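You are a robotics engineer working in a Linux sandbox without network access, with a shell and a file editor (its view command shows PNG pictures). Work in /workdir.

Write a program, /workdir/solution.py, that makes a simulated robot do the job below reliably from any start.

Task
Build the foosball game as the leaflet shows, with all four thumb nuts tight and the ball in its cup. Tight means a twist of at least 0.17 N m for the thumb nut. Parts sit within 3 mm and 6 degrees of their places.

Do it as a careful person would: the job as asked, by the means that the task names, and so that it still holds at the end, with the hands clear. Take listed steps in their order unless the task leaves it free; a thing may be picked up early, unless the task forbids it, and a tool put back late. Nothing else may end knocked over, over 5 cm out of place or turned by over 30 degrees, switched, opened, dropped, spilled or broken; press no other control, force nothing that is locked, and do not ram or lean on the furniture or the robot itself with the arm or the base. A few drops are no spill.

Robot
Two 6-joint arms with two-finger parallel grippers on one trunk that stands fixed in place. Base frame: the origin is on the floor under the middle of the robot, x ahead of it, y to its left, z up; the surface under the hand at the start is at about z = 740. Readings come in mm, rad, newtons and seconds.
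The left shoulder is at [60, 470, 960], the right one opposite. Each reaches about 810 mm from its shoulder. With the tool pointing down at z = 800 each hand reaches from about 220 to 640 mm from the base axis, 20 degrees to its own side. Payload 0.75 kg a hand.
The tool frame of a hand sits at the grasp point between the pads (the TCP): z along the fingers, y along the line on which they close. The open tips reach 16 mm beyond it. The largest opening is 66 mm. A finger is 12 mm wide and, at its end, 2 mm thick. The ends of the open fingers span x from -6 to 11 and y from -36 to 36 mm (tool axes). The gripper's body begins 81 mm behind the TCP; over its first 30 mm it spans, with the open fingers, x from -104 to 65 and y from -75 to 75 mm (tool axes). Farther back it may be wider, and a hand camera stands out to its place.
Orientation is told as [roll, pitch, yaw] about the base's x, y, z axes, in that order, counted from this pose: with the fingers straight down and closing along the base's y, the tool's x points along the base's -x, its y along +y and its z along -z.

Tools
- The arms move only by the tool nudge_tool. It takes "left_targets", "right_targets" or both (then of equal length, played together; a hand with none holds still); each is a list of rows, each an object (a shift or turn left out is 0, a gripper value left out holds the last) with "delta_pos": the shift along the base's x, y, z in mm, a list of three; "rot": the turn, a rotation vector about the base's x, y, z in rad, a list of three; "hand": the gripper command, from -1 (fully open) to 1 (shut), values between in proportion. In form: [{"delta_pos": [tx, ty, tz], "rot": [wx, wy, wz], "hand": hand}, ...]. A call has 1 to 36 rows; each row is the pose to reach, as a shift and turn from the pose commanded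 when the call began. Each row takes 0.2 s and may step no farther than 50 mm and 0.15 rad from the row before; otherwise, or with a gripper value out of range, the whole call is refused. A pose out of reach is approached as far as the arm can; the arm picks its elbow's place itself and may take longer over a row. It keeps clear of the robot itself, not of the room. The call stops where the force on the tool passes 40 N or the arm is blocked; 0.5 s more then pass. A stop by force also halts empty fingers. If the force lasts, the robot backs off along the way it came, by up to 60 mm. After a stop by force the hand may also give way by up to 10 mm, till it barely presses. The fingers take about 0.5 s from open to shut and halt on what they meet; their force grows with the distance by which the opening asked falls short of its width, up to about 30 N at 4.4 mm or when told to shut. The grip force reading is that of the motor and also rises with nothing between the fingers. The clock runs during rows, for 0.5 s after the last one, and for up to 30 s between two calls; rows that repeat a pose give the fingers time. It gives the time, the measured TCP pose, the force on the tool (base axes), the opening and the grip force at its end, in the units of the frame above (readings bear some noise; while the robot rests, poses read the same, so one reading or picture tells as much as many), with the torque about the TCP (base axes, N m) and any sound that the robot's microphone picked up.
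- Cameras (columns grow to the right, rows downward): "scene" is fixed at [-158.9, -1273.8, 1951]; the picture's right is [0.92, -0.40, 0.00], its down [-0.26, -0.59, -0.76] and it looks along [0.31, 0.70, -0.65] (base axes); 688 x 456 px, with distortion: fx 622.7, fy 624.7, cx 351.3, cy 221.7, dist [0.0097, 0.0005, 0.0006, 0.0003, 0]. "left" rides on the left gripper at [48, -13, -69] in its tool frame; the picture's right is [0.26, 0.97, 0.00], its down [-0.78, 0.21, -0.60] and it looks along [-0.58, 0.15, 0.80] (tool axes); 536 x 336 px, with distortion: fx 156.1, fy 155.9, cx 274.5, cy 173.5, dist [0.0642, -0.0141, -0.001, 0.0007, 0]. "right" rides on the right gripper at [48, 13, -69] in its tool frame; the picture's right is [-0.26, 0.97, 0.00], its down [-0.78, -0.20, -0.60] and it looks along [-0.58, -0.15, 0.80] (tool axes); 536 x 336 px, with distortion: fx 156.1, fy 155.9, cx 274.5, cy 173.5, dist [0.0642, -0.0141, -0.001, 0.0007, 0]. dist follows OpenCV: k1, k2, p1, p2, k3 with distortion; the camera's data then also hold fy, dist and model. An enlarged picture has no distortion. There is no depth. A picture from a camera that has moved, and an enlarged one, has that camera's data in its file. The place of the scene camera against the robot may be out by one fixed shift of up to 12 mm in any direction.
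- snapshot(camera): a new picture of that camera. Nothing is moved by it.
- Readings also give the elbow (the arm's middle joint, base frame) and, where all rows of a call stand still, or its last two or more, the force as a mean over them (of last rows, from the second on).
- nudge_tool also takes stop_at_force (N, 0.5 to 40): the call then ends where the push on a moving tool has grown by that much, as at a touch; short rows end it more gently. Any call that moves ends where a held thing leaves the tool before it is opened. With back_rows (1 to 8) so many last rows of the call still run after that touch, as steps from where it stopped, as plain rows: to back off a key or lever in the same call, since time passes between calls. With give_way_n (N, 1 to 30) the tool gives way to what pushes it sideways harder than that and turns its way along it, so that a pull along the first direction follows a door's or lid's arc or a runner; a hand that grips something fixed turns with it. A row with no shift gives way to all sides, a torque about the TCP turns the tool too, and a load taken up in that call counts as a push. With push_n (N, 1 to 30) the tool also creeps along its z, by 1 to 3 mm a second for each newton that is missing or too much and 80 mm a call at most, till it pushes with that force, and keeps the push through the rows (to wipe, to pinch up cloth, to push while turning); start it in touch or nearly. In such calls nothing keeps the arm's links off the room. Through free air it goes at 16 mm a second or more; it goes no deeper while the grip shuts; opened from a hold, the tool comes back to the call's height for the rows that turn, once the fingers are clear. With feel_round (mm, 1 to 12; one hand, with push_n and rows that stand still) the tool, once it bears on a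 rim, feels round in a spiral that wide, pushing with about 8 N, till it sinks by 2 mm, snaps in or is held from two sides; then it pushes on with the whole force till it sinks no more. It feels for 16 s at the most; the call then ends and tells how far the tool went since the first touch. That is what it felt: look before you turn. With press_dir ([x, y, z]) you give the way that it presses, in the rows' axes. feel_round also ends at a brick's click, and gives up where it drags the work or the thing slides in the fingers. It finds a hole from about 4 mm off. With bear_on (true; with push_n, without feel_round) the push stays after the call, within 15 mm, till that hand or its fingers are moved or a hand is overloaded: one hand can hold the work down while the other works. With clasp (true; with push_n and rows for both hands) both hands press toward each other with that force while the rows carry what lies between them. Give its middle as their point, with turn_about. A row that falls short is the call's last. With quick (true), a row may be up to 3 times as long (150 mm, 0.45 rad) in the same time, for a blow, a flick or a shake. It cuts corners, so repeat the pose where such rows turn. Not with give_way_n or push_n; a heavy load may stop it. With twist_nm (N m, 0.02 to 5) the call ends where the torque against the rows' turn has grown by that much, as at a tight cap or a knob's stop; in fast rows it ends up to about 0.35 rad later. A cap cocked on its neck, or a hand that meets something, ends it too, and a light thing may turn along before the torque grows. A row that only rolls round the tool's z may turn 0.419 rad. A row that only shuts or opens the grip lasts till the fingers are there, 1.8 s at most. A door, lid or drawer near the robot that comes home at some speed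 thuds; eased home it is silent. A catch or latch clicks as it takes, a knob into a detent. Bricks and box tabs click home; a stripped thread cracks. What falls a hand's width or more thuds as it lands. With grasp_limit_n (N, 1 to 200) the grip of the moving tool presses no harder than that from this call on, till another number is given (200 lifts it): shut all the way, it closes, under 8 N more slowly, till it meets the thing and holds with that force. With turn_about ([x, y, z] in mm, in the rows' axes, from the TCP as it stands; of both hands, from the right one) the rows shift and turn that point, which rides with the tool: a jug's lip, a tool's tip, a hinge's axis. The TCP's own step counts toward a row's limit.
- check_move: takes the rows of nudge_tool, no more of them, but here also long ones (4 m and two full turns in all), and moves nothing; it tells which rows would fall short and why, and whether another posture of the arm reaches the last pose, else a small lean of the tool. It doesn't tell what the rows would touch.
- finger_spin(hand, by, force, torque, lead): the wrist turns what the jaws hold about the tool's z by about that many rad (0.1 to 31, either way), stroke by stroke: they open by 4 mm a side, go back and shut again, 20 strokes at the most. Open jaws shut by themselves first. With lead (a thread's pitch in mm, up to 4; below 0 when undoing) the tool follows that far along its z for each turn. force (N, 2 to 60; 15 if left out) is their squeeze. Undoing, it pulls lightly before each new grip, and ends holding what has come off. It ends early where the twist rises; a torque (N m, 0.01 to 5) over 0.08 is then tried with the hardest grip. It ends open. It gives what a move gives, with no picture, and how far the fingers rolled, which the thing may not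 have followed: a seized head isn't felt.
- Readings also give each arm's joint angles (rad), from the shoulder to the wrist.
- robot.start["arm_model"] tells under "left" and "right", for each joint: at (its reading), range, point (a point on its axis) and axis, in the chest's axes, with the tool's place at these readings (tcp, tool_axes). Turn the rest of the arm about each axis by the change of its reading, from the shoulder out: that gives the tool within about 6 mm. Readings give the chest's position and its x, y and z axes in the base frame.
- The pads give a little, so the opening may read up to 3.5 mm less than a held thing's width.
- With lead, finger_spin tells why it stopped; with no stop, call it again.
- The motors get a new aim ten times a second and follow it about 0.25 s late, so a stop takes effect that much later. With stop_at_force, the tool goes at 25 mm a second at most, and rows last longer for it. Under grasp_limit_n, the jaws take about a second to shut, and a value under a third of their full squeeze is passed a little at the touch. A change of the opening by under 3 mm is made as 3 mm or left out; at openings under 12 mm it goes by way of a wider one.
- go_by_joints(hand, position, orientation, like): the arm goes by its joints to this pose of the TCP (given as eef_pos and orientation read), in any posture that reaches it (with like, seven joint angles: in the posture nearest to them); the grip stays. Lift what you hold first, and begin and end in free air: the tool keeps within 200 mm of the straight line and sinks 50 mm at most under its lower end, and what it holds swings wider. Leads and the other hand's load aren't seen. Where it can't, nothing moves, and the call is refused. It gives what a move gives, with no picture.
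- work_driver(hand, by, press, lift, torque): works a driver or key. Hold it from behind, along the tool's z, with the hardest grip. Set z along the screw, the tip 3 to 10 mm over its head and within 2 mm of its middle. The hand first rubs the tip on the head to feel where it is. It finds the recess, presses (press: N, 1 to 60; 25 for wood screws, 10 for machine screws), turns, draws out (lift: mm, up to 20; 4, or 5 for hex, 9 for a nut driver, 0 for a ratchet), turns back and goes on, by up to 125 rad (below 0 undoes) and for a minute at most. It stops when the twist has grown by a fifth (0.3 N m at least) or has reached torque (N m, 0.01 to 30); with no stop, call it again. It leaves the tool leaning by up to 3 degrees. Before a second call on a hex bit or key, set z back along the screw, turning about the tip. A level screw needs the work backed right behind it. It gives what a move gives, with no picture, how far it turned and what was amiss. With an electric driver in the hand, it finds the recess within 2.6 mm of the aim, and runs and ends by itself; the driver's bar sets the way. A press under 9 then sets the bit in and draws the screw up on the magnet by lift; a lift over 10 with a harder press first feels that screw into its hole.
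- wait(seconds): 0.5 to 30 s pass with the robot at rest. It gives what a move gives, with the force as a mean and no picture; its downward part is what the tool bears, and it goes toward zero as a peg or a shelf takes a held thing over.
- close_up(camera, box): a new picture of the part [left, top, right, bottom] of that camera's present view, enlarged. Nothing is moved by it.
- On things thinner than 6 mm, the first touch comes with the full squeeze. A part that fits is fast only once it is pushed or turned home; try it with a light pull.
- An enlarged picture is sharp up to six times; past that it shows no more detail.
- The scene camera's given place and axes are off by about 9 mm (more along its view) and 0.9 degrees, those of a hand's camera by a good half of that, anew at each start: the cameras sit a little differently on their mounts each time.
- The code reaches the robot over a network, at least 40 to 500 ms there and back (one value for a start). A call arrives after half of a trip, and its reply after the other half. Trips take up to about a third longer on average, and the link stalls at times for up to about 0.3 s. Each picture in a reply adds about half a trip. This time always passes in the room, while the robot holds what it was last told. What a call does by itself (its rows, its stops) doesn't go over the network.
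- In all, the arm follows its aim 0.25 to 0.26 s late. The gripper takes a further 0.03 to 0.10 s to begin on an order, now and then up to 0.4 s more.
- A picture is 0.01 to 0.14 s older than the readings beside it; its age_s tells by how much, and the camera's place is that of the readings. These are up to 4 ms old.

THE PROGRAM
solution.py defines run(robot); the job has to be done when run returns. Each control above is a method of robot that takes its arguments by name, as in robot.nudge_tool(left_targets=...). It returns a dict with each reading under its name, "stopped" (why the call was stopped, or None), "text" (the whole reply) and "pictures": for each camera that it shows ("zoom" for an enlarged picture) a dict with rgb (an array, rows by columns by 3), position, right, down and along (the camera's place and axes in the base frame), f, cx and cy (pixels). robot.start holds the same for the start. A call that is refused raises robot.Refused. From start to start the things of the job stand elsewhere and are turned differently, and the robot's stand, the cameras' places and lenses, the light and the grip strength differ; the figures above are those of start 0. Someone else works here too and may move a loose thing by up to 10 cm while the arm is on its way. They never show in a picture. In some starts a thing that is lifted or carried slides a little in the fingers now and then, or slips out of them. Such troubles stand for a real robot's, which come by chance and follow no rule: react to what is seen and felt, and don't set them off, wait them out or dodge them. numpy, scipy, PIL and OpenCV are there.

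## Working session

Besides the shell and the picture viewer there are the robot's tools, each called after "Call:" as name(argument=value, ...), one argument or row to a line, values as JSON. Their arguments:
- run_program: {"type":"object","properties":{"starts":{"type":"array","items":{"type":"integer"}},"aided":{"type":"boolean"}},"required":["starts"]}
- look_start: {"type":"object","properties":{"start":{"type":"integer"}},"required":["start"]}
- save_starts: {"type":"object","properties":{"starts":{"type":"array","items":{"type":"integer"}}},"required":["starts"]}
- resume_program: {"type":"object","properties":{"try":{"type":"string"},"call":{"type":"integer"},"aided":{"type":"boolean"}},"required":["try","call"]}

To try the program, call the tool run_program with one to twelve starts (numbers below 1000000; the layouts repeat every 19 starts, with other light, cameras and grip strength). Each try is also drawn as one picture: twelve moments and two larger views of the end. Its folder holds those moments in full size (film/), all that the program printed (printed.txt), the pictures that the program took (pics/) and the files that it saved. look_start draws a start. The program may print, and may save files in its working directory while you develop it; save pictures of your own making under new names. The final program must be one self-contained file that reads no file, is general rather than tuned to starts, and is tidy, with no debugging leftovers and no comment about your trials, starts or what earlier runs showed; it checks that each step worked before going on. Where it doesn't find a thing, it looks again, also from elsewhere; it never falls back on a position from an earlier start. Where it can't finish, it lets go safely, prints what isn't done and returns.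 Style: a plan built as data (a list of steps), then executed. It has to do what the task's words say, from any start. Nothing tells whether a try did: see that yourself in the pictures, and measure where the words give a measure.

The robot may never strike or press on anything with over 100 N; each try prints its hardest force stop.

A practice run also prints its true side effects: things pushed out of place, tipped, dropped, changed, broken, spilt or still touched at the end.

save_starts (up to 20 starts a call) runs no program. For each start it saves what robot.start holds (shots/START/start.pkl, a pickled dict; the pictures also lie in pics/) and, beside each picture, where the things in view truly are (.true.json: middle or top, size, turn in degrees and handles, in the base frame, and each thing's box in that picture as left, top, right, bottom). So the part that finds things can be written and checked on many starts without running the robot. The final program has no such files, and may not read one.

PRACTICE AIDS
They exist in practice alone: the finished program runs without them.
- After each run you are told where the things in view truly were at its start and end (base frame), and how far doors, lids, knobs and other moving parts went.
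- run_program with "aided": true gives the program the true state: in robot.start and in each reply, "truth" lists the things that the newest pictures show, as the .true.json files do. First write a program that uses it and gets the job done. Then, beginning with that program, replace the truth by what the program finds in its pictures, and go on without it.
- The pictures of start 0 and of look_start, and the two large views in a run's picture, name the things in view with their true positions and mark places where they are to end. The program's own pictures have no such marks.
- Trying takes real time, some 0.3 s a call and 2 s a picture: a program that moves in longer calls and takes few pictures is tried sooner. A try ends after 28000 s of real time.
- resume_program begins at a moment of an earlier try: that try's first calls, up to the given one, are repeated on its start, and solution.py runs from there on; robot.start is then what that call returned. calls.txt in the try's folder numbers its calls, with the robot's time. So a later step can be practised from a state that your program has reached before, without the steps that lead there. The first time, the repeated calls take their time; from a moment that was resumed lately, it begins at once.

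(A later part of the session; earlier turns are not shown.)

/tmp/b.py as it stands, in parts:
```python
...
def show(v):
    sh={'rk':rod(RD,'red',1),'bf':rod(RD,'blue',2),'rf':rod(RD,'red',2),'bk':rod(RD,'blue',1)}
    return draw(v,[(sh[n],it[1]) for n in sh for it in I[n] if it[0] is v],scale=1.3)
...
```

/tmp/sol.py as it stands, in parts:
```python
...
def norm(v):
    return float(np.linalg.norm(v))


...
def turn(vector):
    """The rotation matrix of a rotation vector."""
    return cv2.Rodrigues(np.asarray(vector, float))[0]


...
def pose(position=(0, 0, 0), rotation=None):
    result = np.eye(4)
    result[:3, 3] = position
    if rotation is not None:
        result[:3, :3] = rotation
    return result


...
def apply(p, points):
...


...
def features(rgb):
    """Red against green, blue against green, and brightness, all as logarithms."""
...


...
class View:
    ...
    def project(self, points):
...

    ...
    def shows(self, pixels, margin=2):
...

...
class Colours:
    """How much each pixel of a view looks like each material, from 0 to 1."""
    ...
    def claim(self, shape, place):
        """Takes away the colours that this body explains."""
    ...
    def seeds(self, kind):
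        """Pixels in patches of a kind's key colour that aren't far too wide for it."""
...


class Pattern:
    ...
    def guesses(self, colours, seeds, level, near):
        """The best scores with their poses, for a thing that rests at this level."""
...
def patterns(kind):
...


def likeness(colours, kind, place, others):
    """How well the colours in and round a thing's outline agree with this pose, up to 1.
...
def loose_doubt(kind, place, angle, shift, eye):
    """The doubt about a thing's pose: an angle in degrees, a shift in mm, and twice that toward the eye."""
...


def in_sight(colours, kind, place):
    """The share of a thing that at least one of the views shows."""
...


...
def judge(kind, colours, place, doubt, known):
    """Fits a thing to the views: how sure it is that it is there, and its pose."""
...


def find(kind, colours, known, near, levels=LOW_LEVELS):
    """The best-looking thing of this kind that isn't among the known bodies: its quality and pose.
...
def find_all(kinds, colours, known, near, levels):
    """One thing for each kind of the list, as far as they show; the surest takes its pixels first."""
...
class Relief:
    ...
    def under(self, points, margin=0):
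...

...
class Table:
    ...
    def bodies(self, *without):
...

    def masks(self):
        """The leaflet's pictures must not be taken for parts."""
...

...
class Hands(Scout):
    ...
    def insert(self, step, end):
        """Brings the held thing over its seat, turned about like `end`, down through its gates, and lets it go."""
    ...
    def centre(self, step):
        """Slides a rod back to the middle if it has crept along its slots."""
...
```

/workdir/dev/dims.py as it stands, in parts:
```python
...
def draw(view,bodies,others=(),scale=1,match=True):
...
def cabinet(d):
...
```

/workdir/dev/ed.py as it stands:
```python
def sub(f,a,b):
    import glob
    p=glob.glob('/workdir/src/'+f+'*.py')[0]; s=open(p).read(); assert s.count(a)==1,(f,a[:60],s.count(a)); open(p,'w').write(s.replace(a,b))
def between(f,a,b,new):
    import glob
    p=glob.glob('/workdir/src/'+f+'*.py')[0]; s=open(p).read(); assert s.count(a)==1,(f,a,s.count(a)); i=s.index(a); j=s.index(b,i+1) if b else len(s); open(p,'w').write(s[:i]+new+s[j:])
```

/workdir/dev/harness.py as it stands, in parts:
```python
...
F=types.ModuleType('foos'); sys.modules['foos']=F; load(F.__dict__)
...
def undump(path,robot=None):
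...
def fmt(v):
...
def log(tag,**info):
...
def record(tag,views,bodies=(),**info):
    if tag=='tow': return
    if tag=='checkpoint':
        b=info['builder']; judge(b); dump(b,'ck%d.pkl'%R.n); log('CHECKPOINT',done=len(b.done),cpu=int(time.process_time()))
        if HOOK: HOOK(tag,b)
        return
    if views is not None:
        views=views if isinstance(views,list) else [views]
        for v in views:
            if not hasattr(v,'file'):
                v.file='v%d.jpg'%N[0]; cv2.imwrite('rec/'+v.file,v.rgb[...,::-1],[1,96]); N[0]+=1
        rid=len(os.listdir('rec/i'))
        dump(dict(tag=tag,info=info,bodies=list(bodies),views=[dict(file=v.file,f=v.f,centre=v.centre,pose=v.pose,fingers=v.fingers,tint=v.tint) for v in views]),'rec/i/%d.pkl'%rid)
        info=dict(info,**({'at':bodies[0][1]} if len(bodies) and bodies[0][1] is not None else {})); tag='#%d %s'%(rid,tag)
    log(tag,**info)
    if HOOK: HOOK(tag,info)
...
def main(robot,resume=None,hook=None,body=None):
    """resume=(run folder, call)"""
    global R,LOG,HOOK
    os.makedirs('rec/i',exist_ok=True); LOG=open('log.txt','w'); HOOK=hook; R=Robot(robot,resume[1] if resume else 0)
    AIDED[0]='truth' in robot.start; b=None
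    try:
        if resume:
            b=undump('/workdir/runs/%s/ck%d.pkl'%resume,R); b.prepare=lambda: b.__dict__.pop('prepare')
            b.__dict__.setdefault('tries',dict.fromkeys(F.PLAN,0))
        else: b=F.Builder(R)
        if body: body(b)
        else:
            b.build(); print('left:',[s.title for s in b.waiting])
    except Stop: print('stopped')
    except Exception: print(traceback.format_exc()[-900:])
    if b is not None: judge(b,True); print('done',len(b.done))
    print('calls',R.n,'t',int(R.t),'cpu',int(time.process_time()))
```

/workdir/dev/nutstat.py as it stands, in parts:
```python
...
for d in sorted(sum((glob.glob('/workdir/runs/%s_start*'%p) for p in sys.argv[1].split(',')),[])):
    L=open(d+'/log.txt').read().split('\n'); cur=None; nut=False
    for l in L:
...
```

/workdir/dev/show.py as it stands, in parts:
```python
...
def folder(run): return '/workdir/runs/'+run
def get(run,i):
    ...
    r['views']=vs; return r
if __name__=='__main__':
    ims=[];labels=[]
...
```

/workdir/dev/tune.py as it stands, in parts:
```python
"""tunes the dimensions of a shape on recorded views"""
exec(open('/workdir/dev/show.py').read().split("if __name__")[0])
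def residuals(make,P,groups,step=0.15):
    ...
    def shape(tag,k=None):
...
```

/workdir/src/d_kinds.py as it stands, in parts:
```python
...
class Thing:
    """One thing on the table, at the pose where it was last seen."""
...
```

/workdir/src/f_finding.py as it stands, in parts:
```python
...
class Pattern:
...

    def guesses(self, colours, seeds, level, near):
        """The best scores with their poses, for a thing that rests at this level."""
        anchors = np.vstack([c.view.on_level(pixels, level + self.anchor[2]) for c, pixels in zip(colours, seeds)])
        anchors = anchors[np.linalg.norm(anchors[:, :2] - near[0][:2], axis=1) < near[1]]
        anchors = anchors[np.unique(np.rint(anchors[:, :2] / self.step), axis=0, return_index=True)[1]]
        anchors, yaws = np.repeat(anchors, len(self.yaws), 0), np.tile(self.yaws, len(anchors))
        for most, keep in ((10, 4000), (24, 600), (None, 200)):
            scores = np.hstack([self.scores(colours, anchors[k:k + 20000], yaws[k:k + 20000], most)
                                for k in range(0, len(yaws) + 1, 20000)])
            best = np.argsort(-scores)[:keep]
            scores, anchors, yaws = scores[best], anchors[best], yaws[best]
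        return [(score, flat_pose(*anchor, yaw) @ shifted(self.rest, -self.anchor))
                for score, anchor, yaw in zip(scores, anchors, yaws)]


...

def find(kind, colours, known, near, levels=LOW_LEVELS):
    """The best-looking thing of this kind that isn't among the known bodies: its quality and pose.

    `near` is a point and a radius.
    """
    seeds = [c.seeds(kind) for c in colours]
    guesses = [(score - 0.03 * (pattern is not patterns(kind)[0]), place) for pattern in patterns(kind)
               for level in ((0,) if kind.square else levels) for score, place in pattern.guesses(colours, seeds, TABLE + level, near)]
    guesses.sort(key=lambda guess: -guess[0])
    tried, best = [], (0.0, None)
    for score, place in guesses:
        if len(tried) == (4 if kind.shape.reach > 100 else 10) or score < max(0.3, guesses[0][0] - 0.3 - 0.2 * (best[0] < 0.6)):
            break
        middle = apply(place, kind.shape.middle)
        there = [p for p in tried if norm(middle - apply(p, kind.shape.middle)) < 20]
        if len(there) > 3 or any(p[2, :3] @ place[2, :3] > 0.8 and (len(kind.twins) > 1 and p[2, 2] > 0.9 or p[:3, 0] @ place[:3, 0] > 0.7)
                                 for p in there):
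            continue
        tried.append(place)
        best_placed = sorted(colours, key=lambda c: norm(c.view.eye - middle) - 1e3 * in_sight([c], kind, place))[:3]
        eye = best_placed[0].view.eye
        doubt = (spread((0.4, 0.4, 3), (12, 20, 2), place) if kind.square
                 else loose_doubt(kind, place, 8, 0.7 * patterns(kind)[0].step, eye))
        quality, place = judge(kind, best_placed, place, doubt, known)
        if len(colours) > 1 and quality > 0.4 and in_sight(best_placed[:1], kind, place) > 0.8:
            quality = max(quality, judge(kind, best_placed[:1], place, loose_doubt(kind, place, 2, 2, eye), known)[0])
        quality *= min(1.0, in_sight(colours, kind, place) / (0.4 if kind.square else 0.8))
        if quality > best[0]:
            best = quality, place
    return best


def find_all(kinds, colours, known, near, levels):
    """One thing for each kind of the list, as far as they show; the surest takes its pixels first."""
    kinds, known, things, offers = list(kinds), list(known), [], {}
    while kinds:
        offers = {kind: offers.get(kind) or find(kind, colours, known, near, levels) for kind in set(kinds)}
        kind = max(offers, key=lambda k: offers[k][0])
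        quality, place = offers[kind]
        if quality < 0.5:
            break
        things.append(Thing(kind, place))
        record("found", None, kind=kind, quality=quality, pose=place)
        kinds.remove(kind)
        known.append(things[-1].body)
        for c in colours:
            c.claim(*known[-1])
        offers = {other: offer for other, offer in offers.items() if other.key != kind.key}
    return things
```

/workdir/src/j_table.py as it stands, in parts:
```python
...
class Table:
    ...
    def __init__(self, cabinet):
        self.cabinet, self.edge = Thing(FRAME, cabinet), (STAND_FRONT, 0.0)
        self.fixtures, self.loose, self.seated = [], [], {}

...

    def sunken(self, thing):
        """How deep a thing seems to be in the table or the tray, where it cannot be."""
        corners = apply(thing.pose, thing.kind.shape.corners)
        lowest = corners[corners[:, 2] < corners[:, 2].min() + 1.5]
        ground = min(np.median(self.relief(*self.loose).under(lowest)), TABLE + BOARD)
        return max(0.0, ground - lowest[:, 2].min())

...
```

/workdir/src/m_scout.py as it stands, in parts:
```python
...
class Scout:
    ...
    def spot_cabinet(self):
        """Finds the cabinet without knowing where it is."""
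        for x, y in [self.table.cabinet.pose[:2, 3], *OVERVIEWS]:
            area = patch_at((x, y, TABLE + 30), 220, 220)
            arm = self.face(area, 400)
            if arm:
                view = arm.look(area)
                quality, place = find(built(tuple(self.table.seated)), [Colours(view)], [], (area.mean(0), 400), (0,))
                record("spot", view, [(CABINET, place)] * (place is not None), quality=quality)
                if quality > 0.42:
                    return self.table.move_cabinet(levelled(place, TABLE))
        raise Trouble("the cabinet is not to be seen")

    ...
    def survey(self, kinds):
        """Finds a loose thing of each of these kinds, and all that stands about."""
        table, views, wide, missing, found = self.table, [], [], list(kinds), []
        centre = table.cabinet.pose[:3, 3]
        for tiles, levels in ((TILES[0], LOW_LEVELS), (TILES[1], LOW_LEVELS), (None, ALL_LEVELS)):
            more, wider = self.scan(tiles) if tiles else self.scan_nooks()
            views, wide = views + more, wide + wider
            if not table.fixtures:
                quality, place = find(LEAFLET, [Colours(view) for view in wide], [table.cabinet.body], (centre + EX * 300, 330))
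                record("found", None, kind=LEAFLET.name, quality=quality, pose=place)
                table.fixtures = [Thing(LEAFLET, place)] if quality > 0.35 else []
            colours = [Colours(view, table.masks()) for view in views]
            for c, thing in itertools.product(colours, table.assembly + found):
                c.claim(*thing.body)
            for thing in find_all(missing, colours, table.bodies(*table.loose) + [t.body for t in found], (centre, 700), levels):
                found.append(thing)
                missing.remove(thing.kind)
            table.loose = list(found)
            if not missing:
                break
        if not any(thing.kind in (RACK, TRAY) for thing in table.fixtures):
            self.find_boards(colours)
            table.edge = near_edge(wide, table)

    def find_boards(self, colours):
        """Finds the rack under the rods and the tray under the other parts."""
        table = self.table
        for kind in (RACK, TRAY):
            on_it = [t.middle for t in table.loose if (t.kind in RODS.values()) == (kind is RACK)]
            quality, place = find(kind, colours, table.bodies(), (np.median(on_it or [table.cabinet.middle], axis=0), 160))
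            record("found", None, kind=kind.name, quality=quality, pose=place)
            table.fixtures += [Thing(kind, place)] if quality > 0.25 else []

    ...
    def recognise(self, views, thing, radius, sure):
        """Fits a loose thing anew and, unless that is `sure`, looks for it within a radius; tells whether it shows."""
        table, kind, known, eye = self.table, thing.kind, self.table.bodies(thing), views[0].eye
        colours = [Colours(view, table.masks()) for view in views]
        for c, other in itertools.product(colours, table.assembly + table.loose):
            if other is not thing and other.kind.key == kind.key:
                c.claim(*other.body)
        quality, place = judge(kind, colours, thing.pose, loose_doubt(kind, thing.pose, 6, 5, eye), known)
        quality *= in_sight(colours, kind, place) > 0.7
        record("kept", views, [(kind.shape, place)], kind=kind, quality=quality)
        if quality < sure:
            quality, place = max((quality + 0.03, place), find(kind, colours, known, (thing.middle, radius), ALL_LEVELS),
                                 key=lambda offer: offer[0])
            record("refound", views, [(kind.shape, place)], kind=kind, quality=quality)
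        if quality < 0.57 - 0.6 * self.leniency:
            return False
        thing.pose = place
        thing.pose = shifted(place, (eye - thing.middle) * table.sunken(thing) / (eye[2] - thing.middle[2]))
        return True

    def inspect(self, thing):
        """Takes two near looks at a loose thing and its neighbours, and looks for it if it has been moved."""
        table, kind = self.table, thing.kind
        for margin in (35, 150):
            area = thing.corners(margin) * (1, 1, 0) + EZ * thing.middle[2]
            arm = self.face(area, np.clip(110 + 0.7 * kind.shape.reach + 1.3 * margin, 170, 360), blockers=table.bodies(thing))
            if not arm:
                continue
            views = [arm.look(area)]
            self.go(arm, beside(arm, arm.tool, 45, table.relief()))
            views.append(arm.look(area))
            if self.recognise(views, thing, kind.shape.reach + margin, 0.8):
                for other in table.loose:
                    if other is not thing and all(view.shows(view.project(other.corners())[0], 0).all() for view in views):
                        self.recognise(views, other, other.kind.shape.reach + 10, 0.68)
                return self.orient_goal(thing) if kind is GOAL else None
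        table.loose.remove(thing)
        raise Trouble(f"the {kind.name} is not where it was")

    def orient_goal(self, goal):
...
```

View /tmp/m.png

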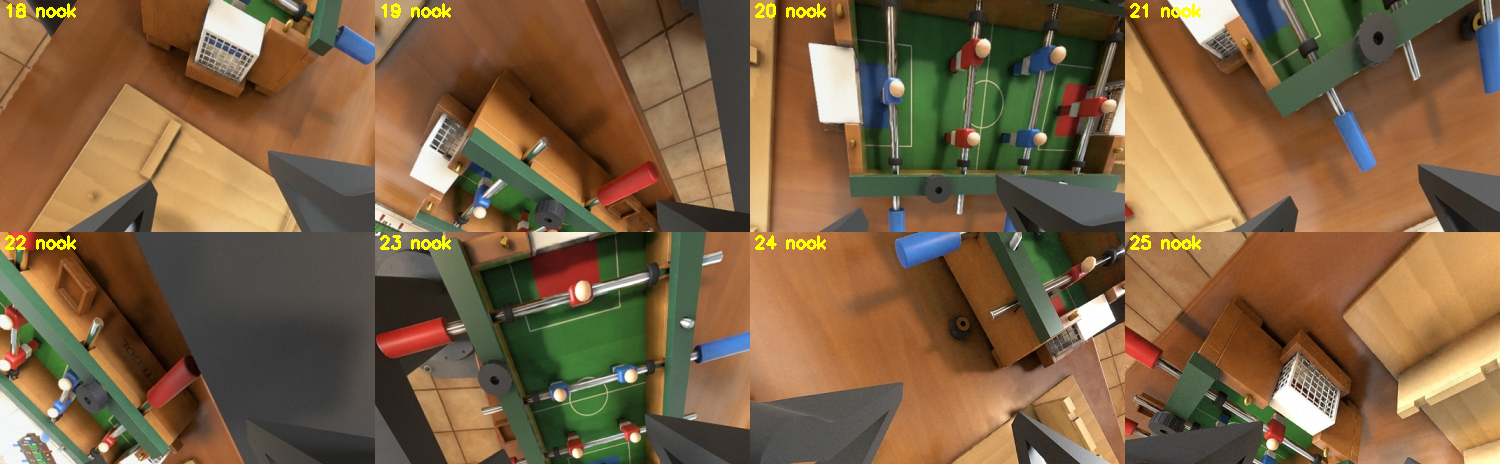

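```bash
cd /workdir && sed -n '1,95p' src/f_finding.py; sed -n '1,50p' src/e_vision.py; grep -n "LOOKS\|PALETTE" src/b_solids.py | head
```

```text
# ---------------------------------------------------------------- finding things by their colours

class Colours:
    """How much each pixel of a view looks like each material, from 0 to 1."""

    def __init__(self, view, masks=()):
        self.view = view
        weights = np.float32([1, 1, 0.7]) / 0.09
        image, looks = (view.image - view.tint).astype(np.float32) * weights, LOOKS * weights
        gaps = (looks ** 2).sum(1) - 2 * image @ looks.T
        self.maps = np.exp((gaps.min(-1, keepdims=True) - gaps) / 2).astype(np.float16)
        columns, rows = np.arange(2, view.size[0], 4), np.arange(2, view.size[1], 4)
        rays = view.rays(grid(columns, rows))
        covered = (cast(view.blockers() + list(masks), view.eye, rays)[3] >= 0) | (rays[:, 2] > -0.45)
        covered = cv2.dilate(covered.reshape(len(columns), -1).T.astype(np.uint8), np.ones((3, 3)))
        self.free = np.pad(cv2.resize(covered, tuple(view.size), interpolation=cv2.INTER_NEAREST)[1:-1, 1:-1] == 0, 1)
        self.maps *= self.free[..., None]

    def at(self, pixels, materials):
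        """The likeness at these pixels, and whether they are in sight."""
        x, y = (np.clip(pixels[..., k] + 0.5, 0, self.view.size[k] - 1).astype(np.int32) for k in (0, 1))
        index = y * int(self.view.size[0]) + x
        return self.maps.take(index * len(COLOURS) + materials), self.free.take(index)

    def patch(self, shape, place, most):
        """A grid of pixels over a body, as columns and rows."""
        pixels = self.view.project(apply(place, block(shape.low - 4, shape.high + 4)))[0]
        low, high = np.clip(pixels.min(0), 0, self.view.size), np.clip(pixels.max(0), 0, self.view.size)
        stride = int(math.sqrt(np.prod(high - low) / most)) + 1
        return [np.arange(int(a), int(b), stride) for a, b in zip(low, high)], stride

    def claim(self, shape, place):
        """Takes away the colours that this body explains."""
        (xs, ys), stride = self.patch(shape, place, 20000)
        _, shown, _, owner = cast([(shape, place)], self.view.eye, self.view.rays(grid(xs, ys)))
        for material in np.unique(shown[owner == 0]):
            mask = np.zeros(self.free.shape, np.uint8)
            x, y = grid(xs, ys)[(owner == 0) & (shown == material)].astype(int).T
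            mask[y, x] = 1
            self.maps[cv2.dilate(mask, np.ones((stride + 3, stride + 3))) > 0, material] = 0

    def seeds(self, kind):
        """Pixels in patches of a kind's key colour that aren't far too wide for it."""
        core = cv2.erode((self.maps[..., kind.key] > 0.7).astype(np.uint8), np.ones((2, 2)))[::2, ::2]
        width = 1.2 * np.median(kind.shape.high - kind.shape.low) * self.view.f / (self.view.eye[2] - TABLE)
        wide = cv2.morphologyEx(core, cv2.MORPH_OPEN, np.ones((int(width) + 3,) * 2))
        return 2.0 * np.argwhere(core > cv2.dilate(wide, np.ones((5, 5))))[:, ::-1]


class Pattern:
    """Points on top of a resting thing with their colours, and a ring round it that lacks its key colour."""

    def __init__(self, kind, up):
        self.rest = kind.resting(up)
        corners = apply(self.rest, kind.shape.corners)[:, :2]
        self.step = float(np.clip(np.ptp(corners, axis=0).min() / 4.5, 4, 12))
        cell = self.step / 4
        xs, ys = (np.arange(low - 3 * self.step, high + 3 * self.step, cell) for low, high in zip(corners.min(0), corners.max(0)))
        height, material = from_above(kind.shape, self.rest, grid(xs, ys))
        points, solid = np.c_[grid(xs, ys), height], np.isfinite(height)

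        def depth(mask):
            return distance_transform_edt(mask.reshape(len(xs), -1)).ravel() * cell

        groups = []
        for shown in np.unique(material[solid]):
            inside = depth(solid & (material == shown))
            if inside.max() >= 2.4 and (shown not in UNSURE or shown == np.bincount(material[solid]).argmax() == MATERIAL["net"]):
                count = int(np.clip(math.sqrt((inside > 0).sum()) * cell / 2, 5, 30))
                groups.append((scattered(points[inside >= min(inside.max(), self.step) * 0.55], count), shown, 1))
            if shown == kind.key:
                self.anchor = points[np.argmax(np.minimum(inside, 2 * self.step) - 0.02 * np.linalg.norm(points, axis=1).clip(0, 400))]
        gap = depth(~solid)
        ring = scattered(points[(gap > 0.9 * self.step) & (gap < 1.4 * self.step), :2], 28)
        nearest = np.linalg.norm(ring[:, None] - points[solid, :2], axis=2).argmin(1)
        groups.append((np.c_[ring, points[solid, 2][nearest]], kind.key, -1))
        order = np.argsort(np.hstack([np.linspace(0, 1, len(group[0])) for group in groups]), kind="stable")
        self.points = (np.vstack([group[0] for group in groups]) - self.anchor)[order]
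        self.materials, self.signs = (np.hstack([np.full(len(g[0]), g[k]) for g in groups])[order] for k in (1, 2))
        self.reach = np.linalg.norm(self.points[:, :2], axis=1).max()
        same = len(kind.twins) if up[2] ** 2 > 0.99 and (len(kind.twins) > 2 or norm(self.anchor[:2]) < self.step) else 1
        most = 40 * DEG if kind.square else math.pi / same
        self.yaws = np.arange(-most, most, np.clip(1.2 * self.step / self.reach, 1.5 * DEG, 30 * DEG))

    def scores(self, colours, anchors, yaws, most=None):
        x, y, z = self.points[:most].T
        cos, sin = np.cos(yaws)[:, None], np.sin(yaws)[:, None]
        points = anchors[:, None] + np.stack([cos * x - sin * y, sin * x + cos * y, z + 0 * cos], -1)
        likeness, seen = totals = np.zeros((2,) + points.shape[:2], np.float32)
        for c in colours:
            near = c.view.may_show(anchors, 0.4 * self.reach)
            totals[:, near] += c.at(c.view.project(points[near])[0], self.materials[:most])
        mean, inside = (likeness + 0.04) / (seen + 0.1), self.signs[:most] > 0

# ---------------------------------------------------------------- pictures

def features(rgb):
    """Red against green, blue against green, and brightness, all as logarithms."""
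    r, g, b = np.moveaxis(np.log(np.asarray(rgb, np.float32) + 10), -1, 0)
    return np.stack([r - g, b - g, (r + g + b) / 5], -1)


LOOKS = features(list(COLOURS.values()))


class View:
    """One picture, without distortion, and the pose of its camera (x right, y down, z along)."""

    def __init__(self, picture):
        rgb = np.asarray(picture["rgb"])
        self.f, self.centre = float(picture["f"]), np.array([picture["cx"], picture["cy"]], float)
        self.size = np.array(rgb.shape[1::-1])
        if np.any(picture.get("dist", 0)):
            given = np.array([[self.f, 0, self.centre[0]], [0, picture.get("fy", self.f), self.centre[1]], [0, 0, 1]])
            wanted = np.array([[self.f, 0, self.centre[0]], [0, self.f, self.centre[1]], [0, 0, 1]])
            maps = cv2.initUndistortRectifyMap(given, np.asarray(picture["dist"], float), None, wanted,
                                               tuple(self.size), cv2.CV_32FC1)
            rgb = cv2.remap(rgb, *maps, cv2.INTER_LINEAR, borderMode=cv2.BORDER_REPLICATE)
        self.rgb = rgb
        self.image = features(cv2.GaussianBlur(rgb.astype(np.float32), (0, 0), 0.7))
        axes = np.array([picture["right"], picture["down"], picture["along"]], float).T
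        self.pose = pose(picture["position"], Rotation.from_matrix(axes).as_matrix())
        self.fingers, self.tint = [], np.zeros(3)

    @property
    def eye(self):
        return self.pose[:3, 3]

    def project(self, points):
        x, y, depth = np.moveaxis((points - self.eye) @ self.pose[:3, :3], -1, 0)
        scale = self.f / np.maximum(depth, 1.0)
        return np.stack([x * scale + self.centre[0], y * scale + self.centre[1]], -1), depth

    def rays(self, pixels):
        flat = (np.asarray(pixels, float) - self.centre) / self.f
        return unit(np.concatenate([flat, np.ones(flat.shape[:-1] + (1,))], -1) @ self.pose[:3, :3].T)

    def on_level(self, pixels, height):
        rays = self.rays(pixels)
        return self.eye + rays * ((height - self.eye[2]) / np.minimum(rays[..., 2:], -0.02))

    def shows(self, pixels, margin=2):
        return ((pixels > margin) & (pixels < self.size - 1 - margin)).all(-1)
```

```bash
cd /workdir && grep -n -A8 "^COLOURS" src/*.py | cut -c1-200; cat > /tmp/t.py <<'E'
import sys; sys.argv=['x']; exec(open('/workdir/dev/show.py').read().split("if __name__")[0])
b=undump(folder('043_start13')+'/ck1196.pkl'); T=b.table
v=get('043_start13',24)['views'][0]; c=Colours(v,T.masks())
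for t in T.assembly: c.claim(*t.body)
true=pose((455,64,756),turn(EX*np.pi)); px=v.project(true[:3,3])[0]; print(px,v.f,v.eye,v.tint)
x,y=px.astype(int)
print(v.rgb[y-20:y+24:4,x-4],v.rgb[y+10,x-24:x+25:6])
s=c.seeds(NUT); print(len(s),(np.linalg.norm(s-px,axis=1)<25).sum())
known=T.bodies(*T.loose)
q,p=judge(NUT,[c],true,loose_doubt(NUT,true,6,5,v.eye),known); f=fit([v],NUT.shape,true,loose_doubt(NUT,true,6,5,v.eye),known); print(q,fmt(p),f.share,likeness([c],NUT,f.pose,known))
q,p=find(NUT,[c],known,(true[:3,3],200),ALL_LEVELS); print(q,p is not None and fmt(p))
im=[v.rgb,np.repeat((c.maps[...,NUT.key]*255).astype(np.uint8)[...,None],3,2),draw(v,[(NUT.shape,f.pose)])]
cv2.imwrite('/tmp/m.png',np.hstack([cv2.resize(np.ascontiguousarray(i[y-70:y+70,x-70:x+70,::-1]),None,fx=3,fy=3) for i in im]))
E
OMP_NUM_THREADS=1 python3 /tmp/t.py
```

```text
src/b_solids.py:4:COLOURS = {
src/b_solids.py-5-    "table": (146, 94, 57), "wood": (150, 95, 52), "board": (156, 122, 72), "pitch": (48, 100, 44),
src/b_solids.py-6-    "red": (165, 48, 42), "blue": (64, 97, 155), "white": (230, 220, 203), "black": (50, 47, 43),
src/b_solids.py-7-    "rail": (54, 66, 48), "steel": (150, 143, 133), "brass": (150, 108, 30), "yellow": (202, 165, 43),
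src/b_solids.py-8-    "skin": (225, 170, 130), "finger": (54, 52, 50), "net": (165, 155, 140), "hole": (16, 15, 14), "bore": (16, 15, 14)}
src/b_solids.py-9-MATERIAL = {name: index for index, name in enumerate(COLOURS)}
src/b_solids.py-10-FACES = 26
src/b_solids.py-11-SAMPLE_STEP = 1.5
src/b_solids.py-12-CORNER, SIDE, RING, LINE = range(4)
[303.12 128.64] 272.1 [561.62 168.22 963.53] [0.01 0.05 0.18]
[[60 34 11]
 [59 35 11]
 [57 32 12]
 [23  7  0]
 [86 52 14]
 [82 49 18]
 [83 53 19]
 [84 50 13]
 [38 26 10]
 [29 24 20]
 [32 27 24]] [[90 55 27]
 [47 31 18]
 [35 30 27]
 [27 14  0]
 [90 57 22]
 [86 56 22]
 [26 19 11]
 [44 23  6]
 [37 18  3]]
357 1
0.14775141993485919 (448.7,59.4,744.0|-0 t6) 0.7600214426899342 0.02979808404623608
0.5463007023603608 (355.9,119.8,778.0|180 t47)
```

View /tmp/m.png

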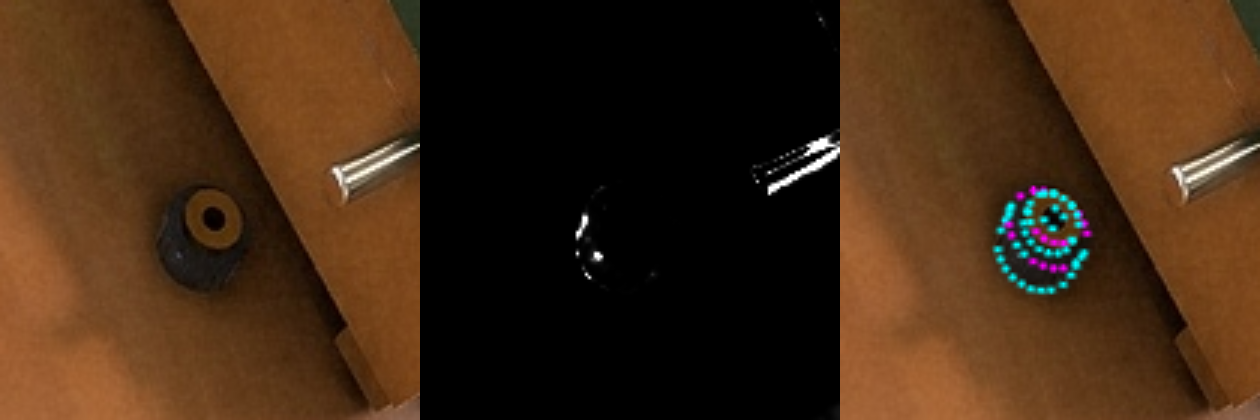

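```bash
cd /workdir && cat > dev/t_shade.py <<'E'
"""finder on the recorded first surveys: quality of each true find and of the best false one"""
import sys; A=sys.argv[1:]; sys.argv=['x']; exec(open('/workdir/dev/show.py').read().split("if __name__")[0])
import re
F.record=lambda *a,**k:None
for run in A[0].split(','):
    L=open(folder(run)+'/log.txt').read().split('CHECKPOINT')[0]; ck=min(int(x.split('ck')[-1][:-4]) for x in glob.glob(folder(run)+'/ck*'))
    T=undump(folder(run)+'/ck%d.pkl'%ck).table
    views=[get(run,int(i))['views'][0] for i in re.findall(r'#(\d+) tile',L)]
    colours=[Colours(v,T.masks()) for v in views]
    for c in colours: c.claim(*T.cabinet.body)
    known=[T.cabinet.body]+[t.body for t in T.fixtures]; out=[]; left=list(T.loose)
    for kind in PARTS:
        qs=[]
        for k in range(kind.count):
            q,p=find(kind,colours,known,(T.cabinet.pose[:3,3],700))
            if p is None: qs.append('-'); continue
            t=Thing(kind,p); m=[x for x in left if x.kind is kind and norm(x.middle-t.middle)<15]
            qs.append('%.2f%s'%(q,'' if m else '!'))
            if m: left.remove(m[0])
            known.append(t.body)
            for c in colours: c.claim(*t.body)
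        out.append(kind.name.replace(' score','').replace(' rod','').replace('thumb ','')[:6]+' '+','.join(qs))
    fp=['%s %.2f'%(kind.name[:5],find(kind,colours,known,(T.cabinet.pose[:3,3],700),ALL_LEVELS)[0]) for kind in (RAIL,GOAL,NUT,BALL,BARS['red'],BARS['blue'])]
    print(run[9:],' '.join(out),'|| false:',' '.join(fp),flush=True)
E
time (OMP_NUM_THREADS=1 python3 dev/t_shade.py 042_start11,042_start13,042_start1,042_start3 > /tmp/a.txt & OMP_NUM_THREADS=1 python3 dev/t_shade.py 042_start5,042_start7,042_start27,042_start29 >/tmp/b.txt; wait); cat /tmp/a.txt /tmp/b.txt
```

```text
11 rail 0.85,0.80 red ba 0.64 blue b 0.76 red ke 0.75 red fo 0.71 blue k 0.73 blue f 0.72 goal 0.89,0.80 nut 0.88,0.89,0.85,0.55 ball 0.81 || false: rail 0.00 goal 0.31 thumb 0.35 ball 0.00 red s 0.00 blue  0.00
13 rail 0.93,0.90 red ba 0.63 blue b 0.68 red ke 0.76 red fo 0.67 blue k 0.79 blue f 0.73 goal 0.90,0.89 nut 0.74,0.90,0.81,0.80 ball 0.72 || false: rail 0.00 goal 0.18 thumb 0.74 ball 0.00 red s 0.00 blue  0.00
1 rail 0.87,0.86 red ba 0.60 blue b 0.63 red ke 0.69 red fo 0.65 blue k 0.78 blue f 0.71 goal 0.82,0.78 nut 0.88,0.87,0.72,0.54 ball 0.82 || false: rail 0.00 goal 0.17 thumb 0.46 ball 0.00 red s 0.00 blue  0.00
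3 rail 0.87,0.87 red ba 0.67 blue b 0.77 red ke 0.65 red fo 0.59 blue k 0.64 blue f 0.64 goal 0.87,0.87 nut 0.92,0.93,0.94,0.86 ball 0.52 || false: rail 0.00 goal 0.54 thumb 0.34 ball 0.00 red s 0.00 blue  0.00
5 rail 0.87,0.82 red ba 0.57 blue b 0.63 red ke 0.71 red fo 0.62 blue k 0.66 blue f 0.64 goal 0.87,0.86 nut 0.93,0.93,0.92,0.12! ball 0.79 || false: rail 0.00 goal 0.76 thumb 0.15 ball 0.00 red s 0.00 blue  0.00
7 rail 0.73,0.67 red ba 0.56! blue b 0.63 red ke 0.72 red fo 0.66 blue k 0.78 blue f 0.67 goal 0.89,0.82 nut 0.94,0.89,0.88,0.82 ball 0.69 || false: rail 0.00 goal 0.55 thumb 0.48 ball 0.00 red s 0.00 blue  0.00
27 rail 0.85,0.79 red ba 0.68 blue b 0.67 red ke 0.73 red fo 0.60 blue k 0.75 blue f 0.63 goal 0.86,0.82 nut 0.91,0.87,0.80,0.72! ball 0.82 || false: rail 0.00 goal 0.00 thumb 0.43 ball 0.00 red s 0.00 blue  0.00
29 rail 0.86,0.85 red ba 0.57 blue b 0.60 red ke 0.66 red fo 0.59 blue k 0.67 blue f 0.62 goal 0.94,0.84 nut 0.93,0.90,0.89,0.65 ball 0.70 || false: rail 0.00 goal 0.68 thumb 0.53 ball 0.00 red s 0.00 blue  0.00
real	2m55.796s
user	5m16.731s
sys	0m0.787s
```

```bash
cd /workdir && cat > /tmp/e.py <<'E'
import sys; sys.path.insert(0,'/workdir/dev')
from ed import *
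sub('f_','''        image, looks = (view.image - view.tint).astype(np.float32) * weights, LOOKS * weights
        gaps = (looks ** 2).sum(1) - 2 * image @ looks.T
''','''        image = (view.image - view.tint).astype(np.float32) * weights
        gaps = np.minimum(*((looks ** 2).sum(1) + price - 2 * image @ looks.T
                            for looks, price in ((LOOKS * weights, 0), (SHADED * weights, 1.5))))
''')
sub('e_','LOOKS = features(list(COLOURS.values()))','LOOKS, SHADED = (features(light * np.array(list(COLOURS.values()))) for light in (1.0, 0.5))')
E
python3 /tmp/e.py; OMP_NUM_THREADS=1 python3 /tmp/t.py | tail -3; sed -i "s/fp=\['%s %.2f'%(kind.name\[:5\],find(kind,colours,known,(T.cabinet.pose\[:3,3\],700),ALL_LEVELS)\[0\]) for kind in/fp=['%s %.2f%s'%(kind.name[:5],q,fmt(p) if q>0.5 else '') for kind in/; s/BARS\['blue'\])\]/BARS['blue']) for q,p in [find(kind,colours,known,(T.cabinet.pose[:3,3],700),ALL_LEVELS)] if q>0]/" dev/t_shade.py;  (OMP_NUM_THREADS=1 python3 dev/t_shade.py 042_start11,042_start13,042_start1,042_start3 > /tmp/a.txt & OMP_NUM_THREADS=1 python3 dev/t_shade.py 042_start5,042_start7,042_start27,042_start29 >/tmp/b.txt; wait); cat /tmp/a.txt /tmp/b.txt
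```

```text
254 8
0.46008947235274483 (448.7,59.4,744.0|-0 t6) 0.7600214426899342 0.2889412891677755
0.5839094783469395 (294.3,113.3,810.3|17 t73)
11 rail 0.80,0.77 red ba 0.64 blue b 0.78 red ke 0.72 red fo 0.69 blue k 0.68 blue f 0.70 goal 0.90,0.81 nut 0.85,0.82,0.78,0.53! ball 0.83 || false: goal 0.48 thumb 0.40
13 rail 0.88,0.93 red ba 0.64 blue b 0.71 red ke 0.74 red fo 0.66 blue k 0.77 blue f 0.71 goal 0.90,0.90 nut 0.84,0.83,0.75,0.68 ball 0.72 || false: goal 0.29 thumb 0.71(180.7,-580.2,811.6|-0 t67)
1 rail 0.88,0.85 red ba 0.62 blue b 0.68 red ke 0.68 red fo 0.62 blue k 0.77 blue f 0.69 goal 0.83,0.81 nut 0.83,0.73,0.64,0.50! ball 0.86 || false: goal 0.66(227.6,208.5,751.0|-180 t15) thumb 0.46
3 rail 0.89,0.87 red ba 0.68 blue b 0.78 red ke 0.62 red fo 0.56 blue k 0.60 blue f 0.62 goal 0.89,0.88 nut 0.89,0.84,0.86,0.77 ball 0.55 || false: goal 0.69(239.0,-234.3,747.1|-180 t18) thumb 0.60(163.5,-458.2,756.8|-0 t65)
5 rail 0.87,0.80 red ba 0.67 blue b 0.66 red ke 0.68 red fo 0.60 blue k 0.65 blue f 0.62 goal 0.88,0.87 nut 0.87,0.87,0.42!,0.25! ball 0.81 || false: goal 0.38 thumb 0.30
7 rail 0.75,0.68 red ba 0.57! blue b 0.67 red ke 0.70 red fo 0.64 blue k 0.76 blue f 0.64 goal 0.90,0.84 nut 0.92,0.91,0.81,0.79 ball 0.74 || false: goal 0.57(519.8,-695.4,764.6|-91 t13) thumb 0.50
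27 rail 0.84,0.78 red ba 0.69 blue b 0.70 red ke 0.72 red fo 0.58 blue k 0.74 blue f 0.64 goal 0.86,0.83 nut 0.74,0.72,0.85,0.66! ball 0.84 || false: goal 0.49 thumb 0.32
29 rail 0.88,0.85 red ba 0.58 blue b 0.64 red ke 0.64 red fo 0.59 blue k 0.65 blue f 0.62 goal 0.95,0.85 nut 0.85,0.75,0.74,0.73 ball 0.72 || false: goal 0.68(567.7,552.2,754.2|-90 t15) thumb 0.39
```

```bash
cd /workdir && cat > /tmp/e.py <<'E'
import sys; sys.path.insert(0,'/workdir/dev')
from ed import *
between('f_','        image = (view.image - view.tint)','        self.maps = np.exp','''        image = (view.image - view.tint).astype(np.float32) * weights
        gaps, dim = ((looks ** 2).sum(1) - 2 * image @ looks.T for looks in (LOOKS * weights, SHADED * weights))
        gaps[..., TINTED] = np.minimum(gaps[..., TINTED], dim[..., TINTED] + 1.5)
        gaps[..., BLACK] = np.minimum(gaps[..., BLACK], np.minimum(dim[..., BLACK], gaps[..., MATERIAL["hole"]]))
''')
sub('f_','class Colours:','''BLACK, TINTED = MATERIAL["black"], [MATERIAL[name] for name in ("table", "wood", "red", "blue", "brass", "yellow")]


class Colours:''')
sub('f_','each material, from 0 to 1."""','each material, from 0 to 1; those with a strong tint are also known in shade."""')
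E
python3 /tmp/e.py; OMP_NUM_THREADS=1 python3 /tmp/t.py | tail -3;  (OMP_NUM_THREADS=1 python3 dev/t_shade.py 042_start11,042_start13,042_start1,042_start3 > /tmp/a.txt & OMP_NUM_THREADS=1 python3 dev/t_shade.py 042_start5,042_start7,042_start27,042_start29 >/tmp/b.txt; wait); cat /tmp/a.txt /tmp/b.txt
```

```text
449 78
0.72065716153364 (448.7,59.4,744.0|-0 t6) 0.7600214426899342 0.7088958400041593
0.5831402431708095 (294.3,113.3,810.3|17 t73)
11 rail 0.82,0.78 red ba 0.64 blue b 0.77 red ke 0.74 red fo 0.70 blue k 0.70 blue f 0.71 goal 0.89,0.80 nut 0.88,0.85,0.81,0.52! ball 0.83 || false: goal 0.31 thumb 0.40
13 rail 0.93,0.90 red ba 0.63 blue b 0.70 red ke 0.75 red fo 0.66 blue k 0.78 blue f 0.71 goal 0.90,0.89 nut 0.87,0.87,0.84,0.77 ball 0.72 || false: goal 0.18 thumb 0.71(180.7,-580.2,811.6|-0 t67)
1 rail 0.86,0.86 red ba 0.60 blue b 0.64 red ke 0.68 red fo 0.64 blue k 0.77 blue f 0.70 goal 0.82,0.78 nut 0.85,0.74,0.65,0.49! ball 0.86 || false: goal 0.17 thumb 0.47
3 rail 0.87,0.86 red ba 0.68 blue b 0.77 red ke 0.65 red fo 0.58 blue k 0.63 blue f 0.64 goal 0.87,0.87 nut 0.91,0.84,0.88,0.79 ball 0.55 || false: goal 0.54(388.9,-625.3,773.3|56 t10) thumb 0.35
5 rail 0.87,0.81 red ba 0.57 blue b 0.64 red ke 0.70 red fo 0.62 blue k 0.66 blue f 0.63 goal 0.87,0.86 nut 0.90,0.90,0.32!,0.35! ball 0.81 || false: goal 0.76(184.2,405.6,781.9|180 t15) thumb 0.43
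7 rail 0.68,0.77 red ba 0.57! blue b 0.64 red ke 0.72 red fo 0.65 blue k 0.77 blue f 0.66 goal 0.89,0.82 nut 0.92,0.92,0.83,0.81 ball 0.74 || false: goal 0.55(519.8,-695.4,764.6|-91 t13) thumb 0.50
27 rail 0.85,0.80 red ba 0.68 blue b 0.69 red ke 0.72 red fo 0.59 blue k 0.74 blue f 0.65 goal 0.86,0.82 nut 0.78,0.76,0.71!,0.54! ball 0.84 || false: thumb 0.40
29 rail 0.86,0.86 red ba 0.57 blue b 0.61 red ke 0.66 red fo 0.59 blue k 0.66 blue f 0.62 goal 0.94,0.84 nut 0.88,0.88,0.87,0.64 ball 0.72 || false: goal 0.68(567.7,552.2,754.2|-90 t15) thumb 0.35
```

```bash
cd /workdir && cat > /tmp/e.py <<'E'
import sys; sys.path.insert(0,'/workdir/dev')
from ed import *
sub('f_','def guesses(self, colours, seeds, level, near):','def guesses(self, colours, seeds, level, odds):')
sub('f_','anchors = anchors[np.linalg.norm(anchors[:, :2] - near[0][:2], axis=1) < near[1]]','anchors = anchors[odds(anchors - EZ * self.anchor[2]) > 0]')
between('f_','def find(kind','    seeds = [c.seeds','''def within(centre, radius):
    """The odds for a thing that is somewhere within a radius of a point."""
    return lambda points: np.linalg.norm(points[..., :2] - centre[:2], axis=-1) < radius


def find(kind, colours, known, odds, levels=LOW_LEVELS):
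    """The best-looking thing of this kind that isn't among the known bodies: its quality and pose.

    `odds` tells for some points how believable it is, from 0 to 1, that the thing rests there.
    """
''')
sub('f_','TABLE + level, near)]','TABLE + level, odds)]')
sub('f_','(4 if kind.shape.reach > 100 else 10)','(4 if kind.shape.reach > 100 else 14)')
sub('f_','''        quality *= min(1.0, in_sight(colours, kind, place) / (0.4 if kind.square else 0.8))
''','''        quality *= min(1.0, in_sight(colours, kind, place) / (0.4 if kind.square else 0.8))
        quality *= max(odds(apply(place, kind.shape.middle)), 0.65)
''')
sub('f_','def find_all(kinds, colours, known, near, levels):','def find_all(kinds, colours, known, odds, levels):')
sub('f_','find(kind, colours, known, near, levels) for','find(kind, colours, known, odds(kind), levels) for')
sub('m_','(area.mean(0), 400), (0,))','within(area.mean(0), 400), (0,))')
sub('m_','[table.cabinet.body], (centre + EX * 300, 330))','[table.cabinet.body], within(centre + EX * 300, 330))')
sub('m_','(np.median(on_it or [table.cabinet.middle], axis=0), 160))','within(np.median(on_it or [table.cabinet.middle], axis=0), 160))')
sub('m_','''            for thing in find_all(missing, colours, table.bodies(*table.loose) + [t.body for t in found], (centre, 700), levels):
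''','''            known = table.bodies(*table.loose) + [thing.body for thing in found]
            for thing in find_all(missing, colours, known, lambda kind: table.odds(kind, centre, 700), levels):
''')
sub('m_','''            quality, place = max((quality + 0.03, place), find(kind, colours, known, (thing.middle, radius), ALL_LEVELS),
                                 key=lambda offer: offer[0])
''','''            anew = find(kind, colours, known, table.odds(kind, thing.middle, radius), ALL_LEVELS)
            quality, place = max((quality + 0.03, place), anew, key=lambda offer: offer[0])
''')
sub('m_','''        table.loose.remove(thing)
        raise''','''        table.loose.remove(thing)
        table.phantoms.append(thing)
        raise''')
sub('j_','self.fixtures, self.loose, self.seated = [], [], {}','self.fixtures, self.loose, self.seated, self.phantoms = [], [], {}, []')
sub('j_','''    def sunken(self''','''    def odds(self, kind, centre, radius):
        """The odds for a thing to rest at points within a radius; they are less where one was looked for in vain."""
        relief, overhang = self.relief(*self.loose), 100 * (kind.shape.reach > 30)

        def at(points):
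            lowest, highest, level = relief.under(points, -12), relief.under(points, 16), points[..., 2]
            odds = 1.0 * within(centre, radius)(points) * (level > lowest - 18) * (level < highest + 30 + overhang)
            for thing in self.phantoms:
                odds = odds * np.where(within(thing.middle, 20 * (thing.kind is kind))(points), 0.8, 1)
            return odds

        return at

    def sunken(self''')
E
python3 /tmp/e.py; sed -i 's/T=b.table$/T=b.table; T.phantoms=[]/; s/(true\[:3,3\],200)/T.odds(NUT,true[:3,3],200)/' /tmp/t.py; sed -i 's/^    views=/    T.phantoms=[]; E0=T.edge; F0=T.fixtures\n    views=/; s/q,p=find(kind,colours,known,(T.cabinet.pose\[:3,3\],700))/T.edge=(STAND_FRONT,0.); T.fixtures=F0[:1]; q,p=find(kind,colours,known,T.odds(kind,T.cabinet.pose[:3,3],700)); T.edge=E0; T.fixtures=F0/; s/known,(T.cabinet.pose\[:3,3\],700),ALL/known,T.odds(kind,T.cabinet.pose[:3,3],700),ALL/' dev/t_shade.py;  OMP_NUM_THREADS=1 python3 /tmp/t.py | tail -3;  time (OMP_NUM_THREADS=1 python3 dev/t_shade.py 042_start11,042_start13,042_start1,042_start3 > /tmp/a.txt & OMP_NUM_THREADS=1 python3 dev/t_shade.py 042_start5,042_start7,042_start27,042_start29 >/tmp/b.txt; wait); cat /tmp/a.txt /tmp/b.txt
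```

```text
449 78
0.72065716153364 (448.7,59.4,744.0|-0 t6) 0.7600214426899342 0.7088958400041593
0.5831402431708095 (294.3,113.3,810.3|17 t73)
11 rail 0.82,0.78 red ba 0.64 blue b 0.77 red ke 0.74 red fo 0.70 blue k 0.70 blue f 0.71 goal 0.89,0.80 nut 0.88,0.85,0.81,0.52! ball 0.83 || false: goal 0.31 thumb 0.48
13 rail 0.93,0.90 red ba 0.63 blue b 0.70 red ke 0.75 red fo 0.66 blue k 0.78 blue f 0.71 goal 0.90,0.89 nut 0.87,0.87,0.84,0.77 ball 0.72 || false: goal 0.18 thumb 0.62(179.6,-574.4,810.2|6 t64)
1 rail 0.86,0.86 red ba 0.60 blue b 0.64 red ke 0.68 red fo 0.64 blue k 0.77 blue f 0.70 goal 0.82,0.78 nut 0.85,0.74,0.65,0.49! ball 0.86 || false: goal 0.17 thumb 0.46
3 rail 0.87,0.86 red ba 0.68 blue b 0.77 red ke 0.65 red fo 0.58 blue k 0.63 blue f 0.64 goal 0.87,0.87 nut 0.91,0.88,0.84,0.79 ball 0.55 || false: goal 0.54(388.9,-625.3,773.3|56 t10) thumb 0.68(176.9,-452.7,784.3|6 t67)
5 rail 0.87,0.81 red ba 0.66 blue b 0.64 red ke 0.70 red fo 0.62 blue k 0.66 blue f 0.63 goal 0.87,0.86 nut 0.90,0.90,0.74,0.21! ball 0.81 || false: goal 0.38 thumb 0.65(176.9,-49.9,812.9|0 t62)
7 rail 0.68,0.77 red ba 0.57! blue b 0.64 red ke 0.72 red fo 0.65 blue k 0.77 blue f 0.66 goal 0.89,0.82 nut 0.92,0.92,0.83,0.81 ball 0.74 || false: goal 0.55(519.8,-695.4,764.6|-91 t13) thumb 0.53(689.1,-614.2,753.5|-145 t83)
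27 rail 0.85,0.80 red ba 0.68 blue b 0.69 red ke 0.72 red fo 0.59 blue k 0.74 blue f 0.65 goal 0.86,0.82 nut 0.78,0.76,0.71!,0.40! ball 0.84 || false: goal 0.09 thumb 0.54(323.6,-418.9,771.3|174 t86)
29 rail 0.86,0.86 red ba 0.57 blue b 0.61 red ke 0.66 red fo 0.59 blue k 0.66 blue f 0.62 goal 0.94,0.84 nut 0.88,0.88,0.87,0.64 ball 0.72 || false: goal 0.68(567.7,552.2,754.2|-90 t15) thumb 0.57(751.9,-674.5,746.0|95 t74)
real	2m35.269s
user	4m34.562s
sys	0m0.565s
```

```bash
cd /workdir && cat > /tmp/t2.py <<'E'
import sys; sys.argv=['x']; exec(open('/workdir/dev/show.py').read().split("if __name__")[0])
import re
F.record=lambda *a,**k:None
ims=[];labels=[]
def probe(name,colours,T,known,targets):
    seeds=[c.seeds(NUT) for c in colours]; odds=T.odds(NUT,T.cabinet.pose[:3,3],700)
    G=[(s-0.03*(k>0),p,k) for k,pt in enumerate(patterns(NUT)) for l in LOW_LEVELS for s,p in pt.guesses(colours,seeds,TABLE+l,odds)]
    G.sort(key=lambda g:-g[0]); print(name,'top %.2f'%G[0][0],fmt(G[0][1]))
    for t in targets:
        near=[(i,g) for i,g in enumerate(G) if norm(apply(g[1],NUT.shape.middle)-t)<14]
        print('   ',t.round(),near and '%d %.2f pat%d'%(near[0][0],near[0][1][0],near[0][1][2]),near and 'judge %.2f'%judge(NUT,sorted(colours,key=lambda c:norm(c.view.eye-t)-1e3*in_sight([c],NUT,near[0][1][1]))[:3],near[0][1][1],loose_doubt(NUT,near[0][1][1],8,4,colours[0].view.eye),known)[0])
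        if not near or near[0][1][0]<0.55:
          for c in colours:
            px=c.view.project(t)[0]
            if c.view.shows(px,30):
                x,y=px.astype(int); im=np.hstack([c.view.rgb[y-30:y+30,x-30:x+30],np.repeat((c.maps[y-30:y+30,x-30:x+30,NUT.key]*255).astype(np.uint8)[...,None],3,2)]); ims.append(cv2.resize(im,None,fx=2,fy=2)); labels.append(name)
b=undump(folder('043_start13')+'/ck1196.pkl'); T=b.table; T.phantoms=[]
v=get('043_start13',24)['views'][0]; c=Colours(v,T.masks())
for t in T.assembly: c.claim(*t.body)
probe('shade',[c],T,T.bodies(*T.loose),[np.array([455,64,748.])])
for run in ('042_start11','042_start1','042_start5','042_start27'):
    L=open(folder(run)+'/log.txt').read().split('CHECKPOINT')[0]; ck=min(int(x.split('ck')[-1][:-4]) for x in glob.glob(folder(run)+'/ck*'))
    T=undump(folder(run)+'/ck%d.pkl'%ck).table; T.phantoms=[]
    colours=[Colours(get(run,int(i))['views'][0],T.masks()) for i in re.findall(r'#(\d+) tile',L)]
    for c in colours:
        for t in [T.cabinet]+[t for t in T.loose if t.kind is not NUT]: c.claim(*t.body)
    probe(run[9:],colours,T,T.bodies(*[t for t in T.loose if t.kind is NUT]),[t.middle for t in T.loose if t.kind is NUT])
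while len(ims)%6: ims.append(ims[0]*0)
cv2.imwrite('/tmp/m.png',np.vstack([np.hstack(ims[i:i+6]) for i in range(0,len(ims),6)])[...,::-1]); print(labels)
E
OMP_NUM_THREADS=1 python3 /tmp/t2.py
```

```text
shade top 0.79 (251.3,105.9,766.2|-2 t90)
    [455.  64. 748.] 230 0.67 pat3 judge 0.72
11 top 0.90 (332.7,-275.8,752.2|-13 t90)
    [ 278. -289.  757.] 13 0.85 pat2 judge 0.66
    [ 325. -273.  757.] 0 0.90 pat2 judge 0.36
    [ 275. -233.  755.] 1 0.89 pat1 judge 0.75
    [200. 165. 782.] 222 0.70 pat2 judge 0.52
1 top 0.90 (247.1,-250.9,752.2|-169 t90)
    [ 322. -368.  752.] 9 0.83 pat2 judge 0.52
    [ 590. -384.  754.] 102 0.71 pat0 judge 0.68
    [ 262. -246.  751.] 0 0.90 pat2 judge 0.59
    [ 238. -185.  781.] [] []
5 top 0.85 (372.8,-233.9,752.2|-35 t90)
    [ 365. -228.  748.] 0 0.85 pat2 judge 0.43
    [ 352. -350.  736.] 482 0.64 pat3 judge 0.59
    [ 411. -251.  757.] 1 0.85 pat0 judge 0.84
27 top 0.90 (310.8,-495.1,745.8|136 t48)
    [ 321. -418.  739.] 9 0.89 pat1 judge 0.61
    [ 262. -408.  743.] 8 0.89 pat1 judge 0.00
    [ 267. -503.  754.] 10 0.89 pat1 judge 0.70
    [ 315. -500.  757.] 0 0.90 pat1 judge 0.70
['1', '1', '1']
```

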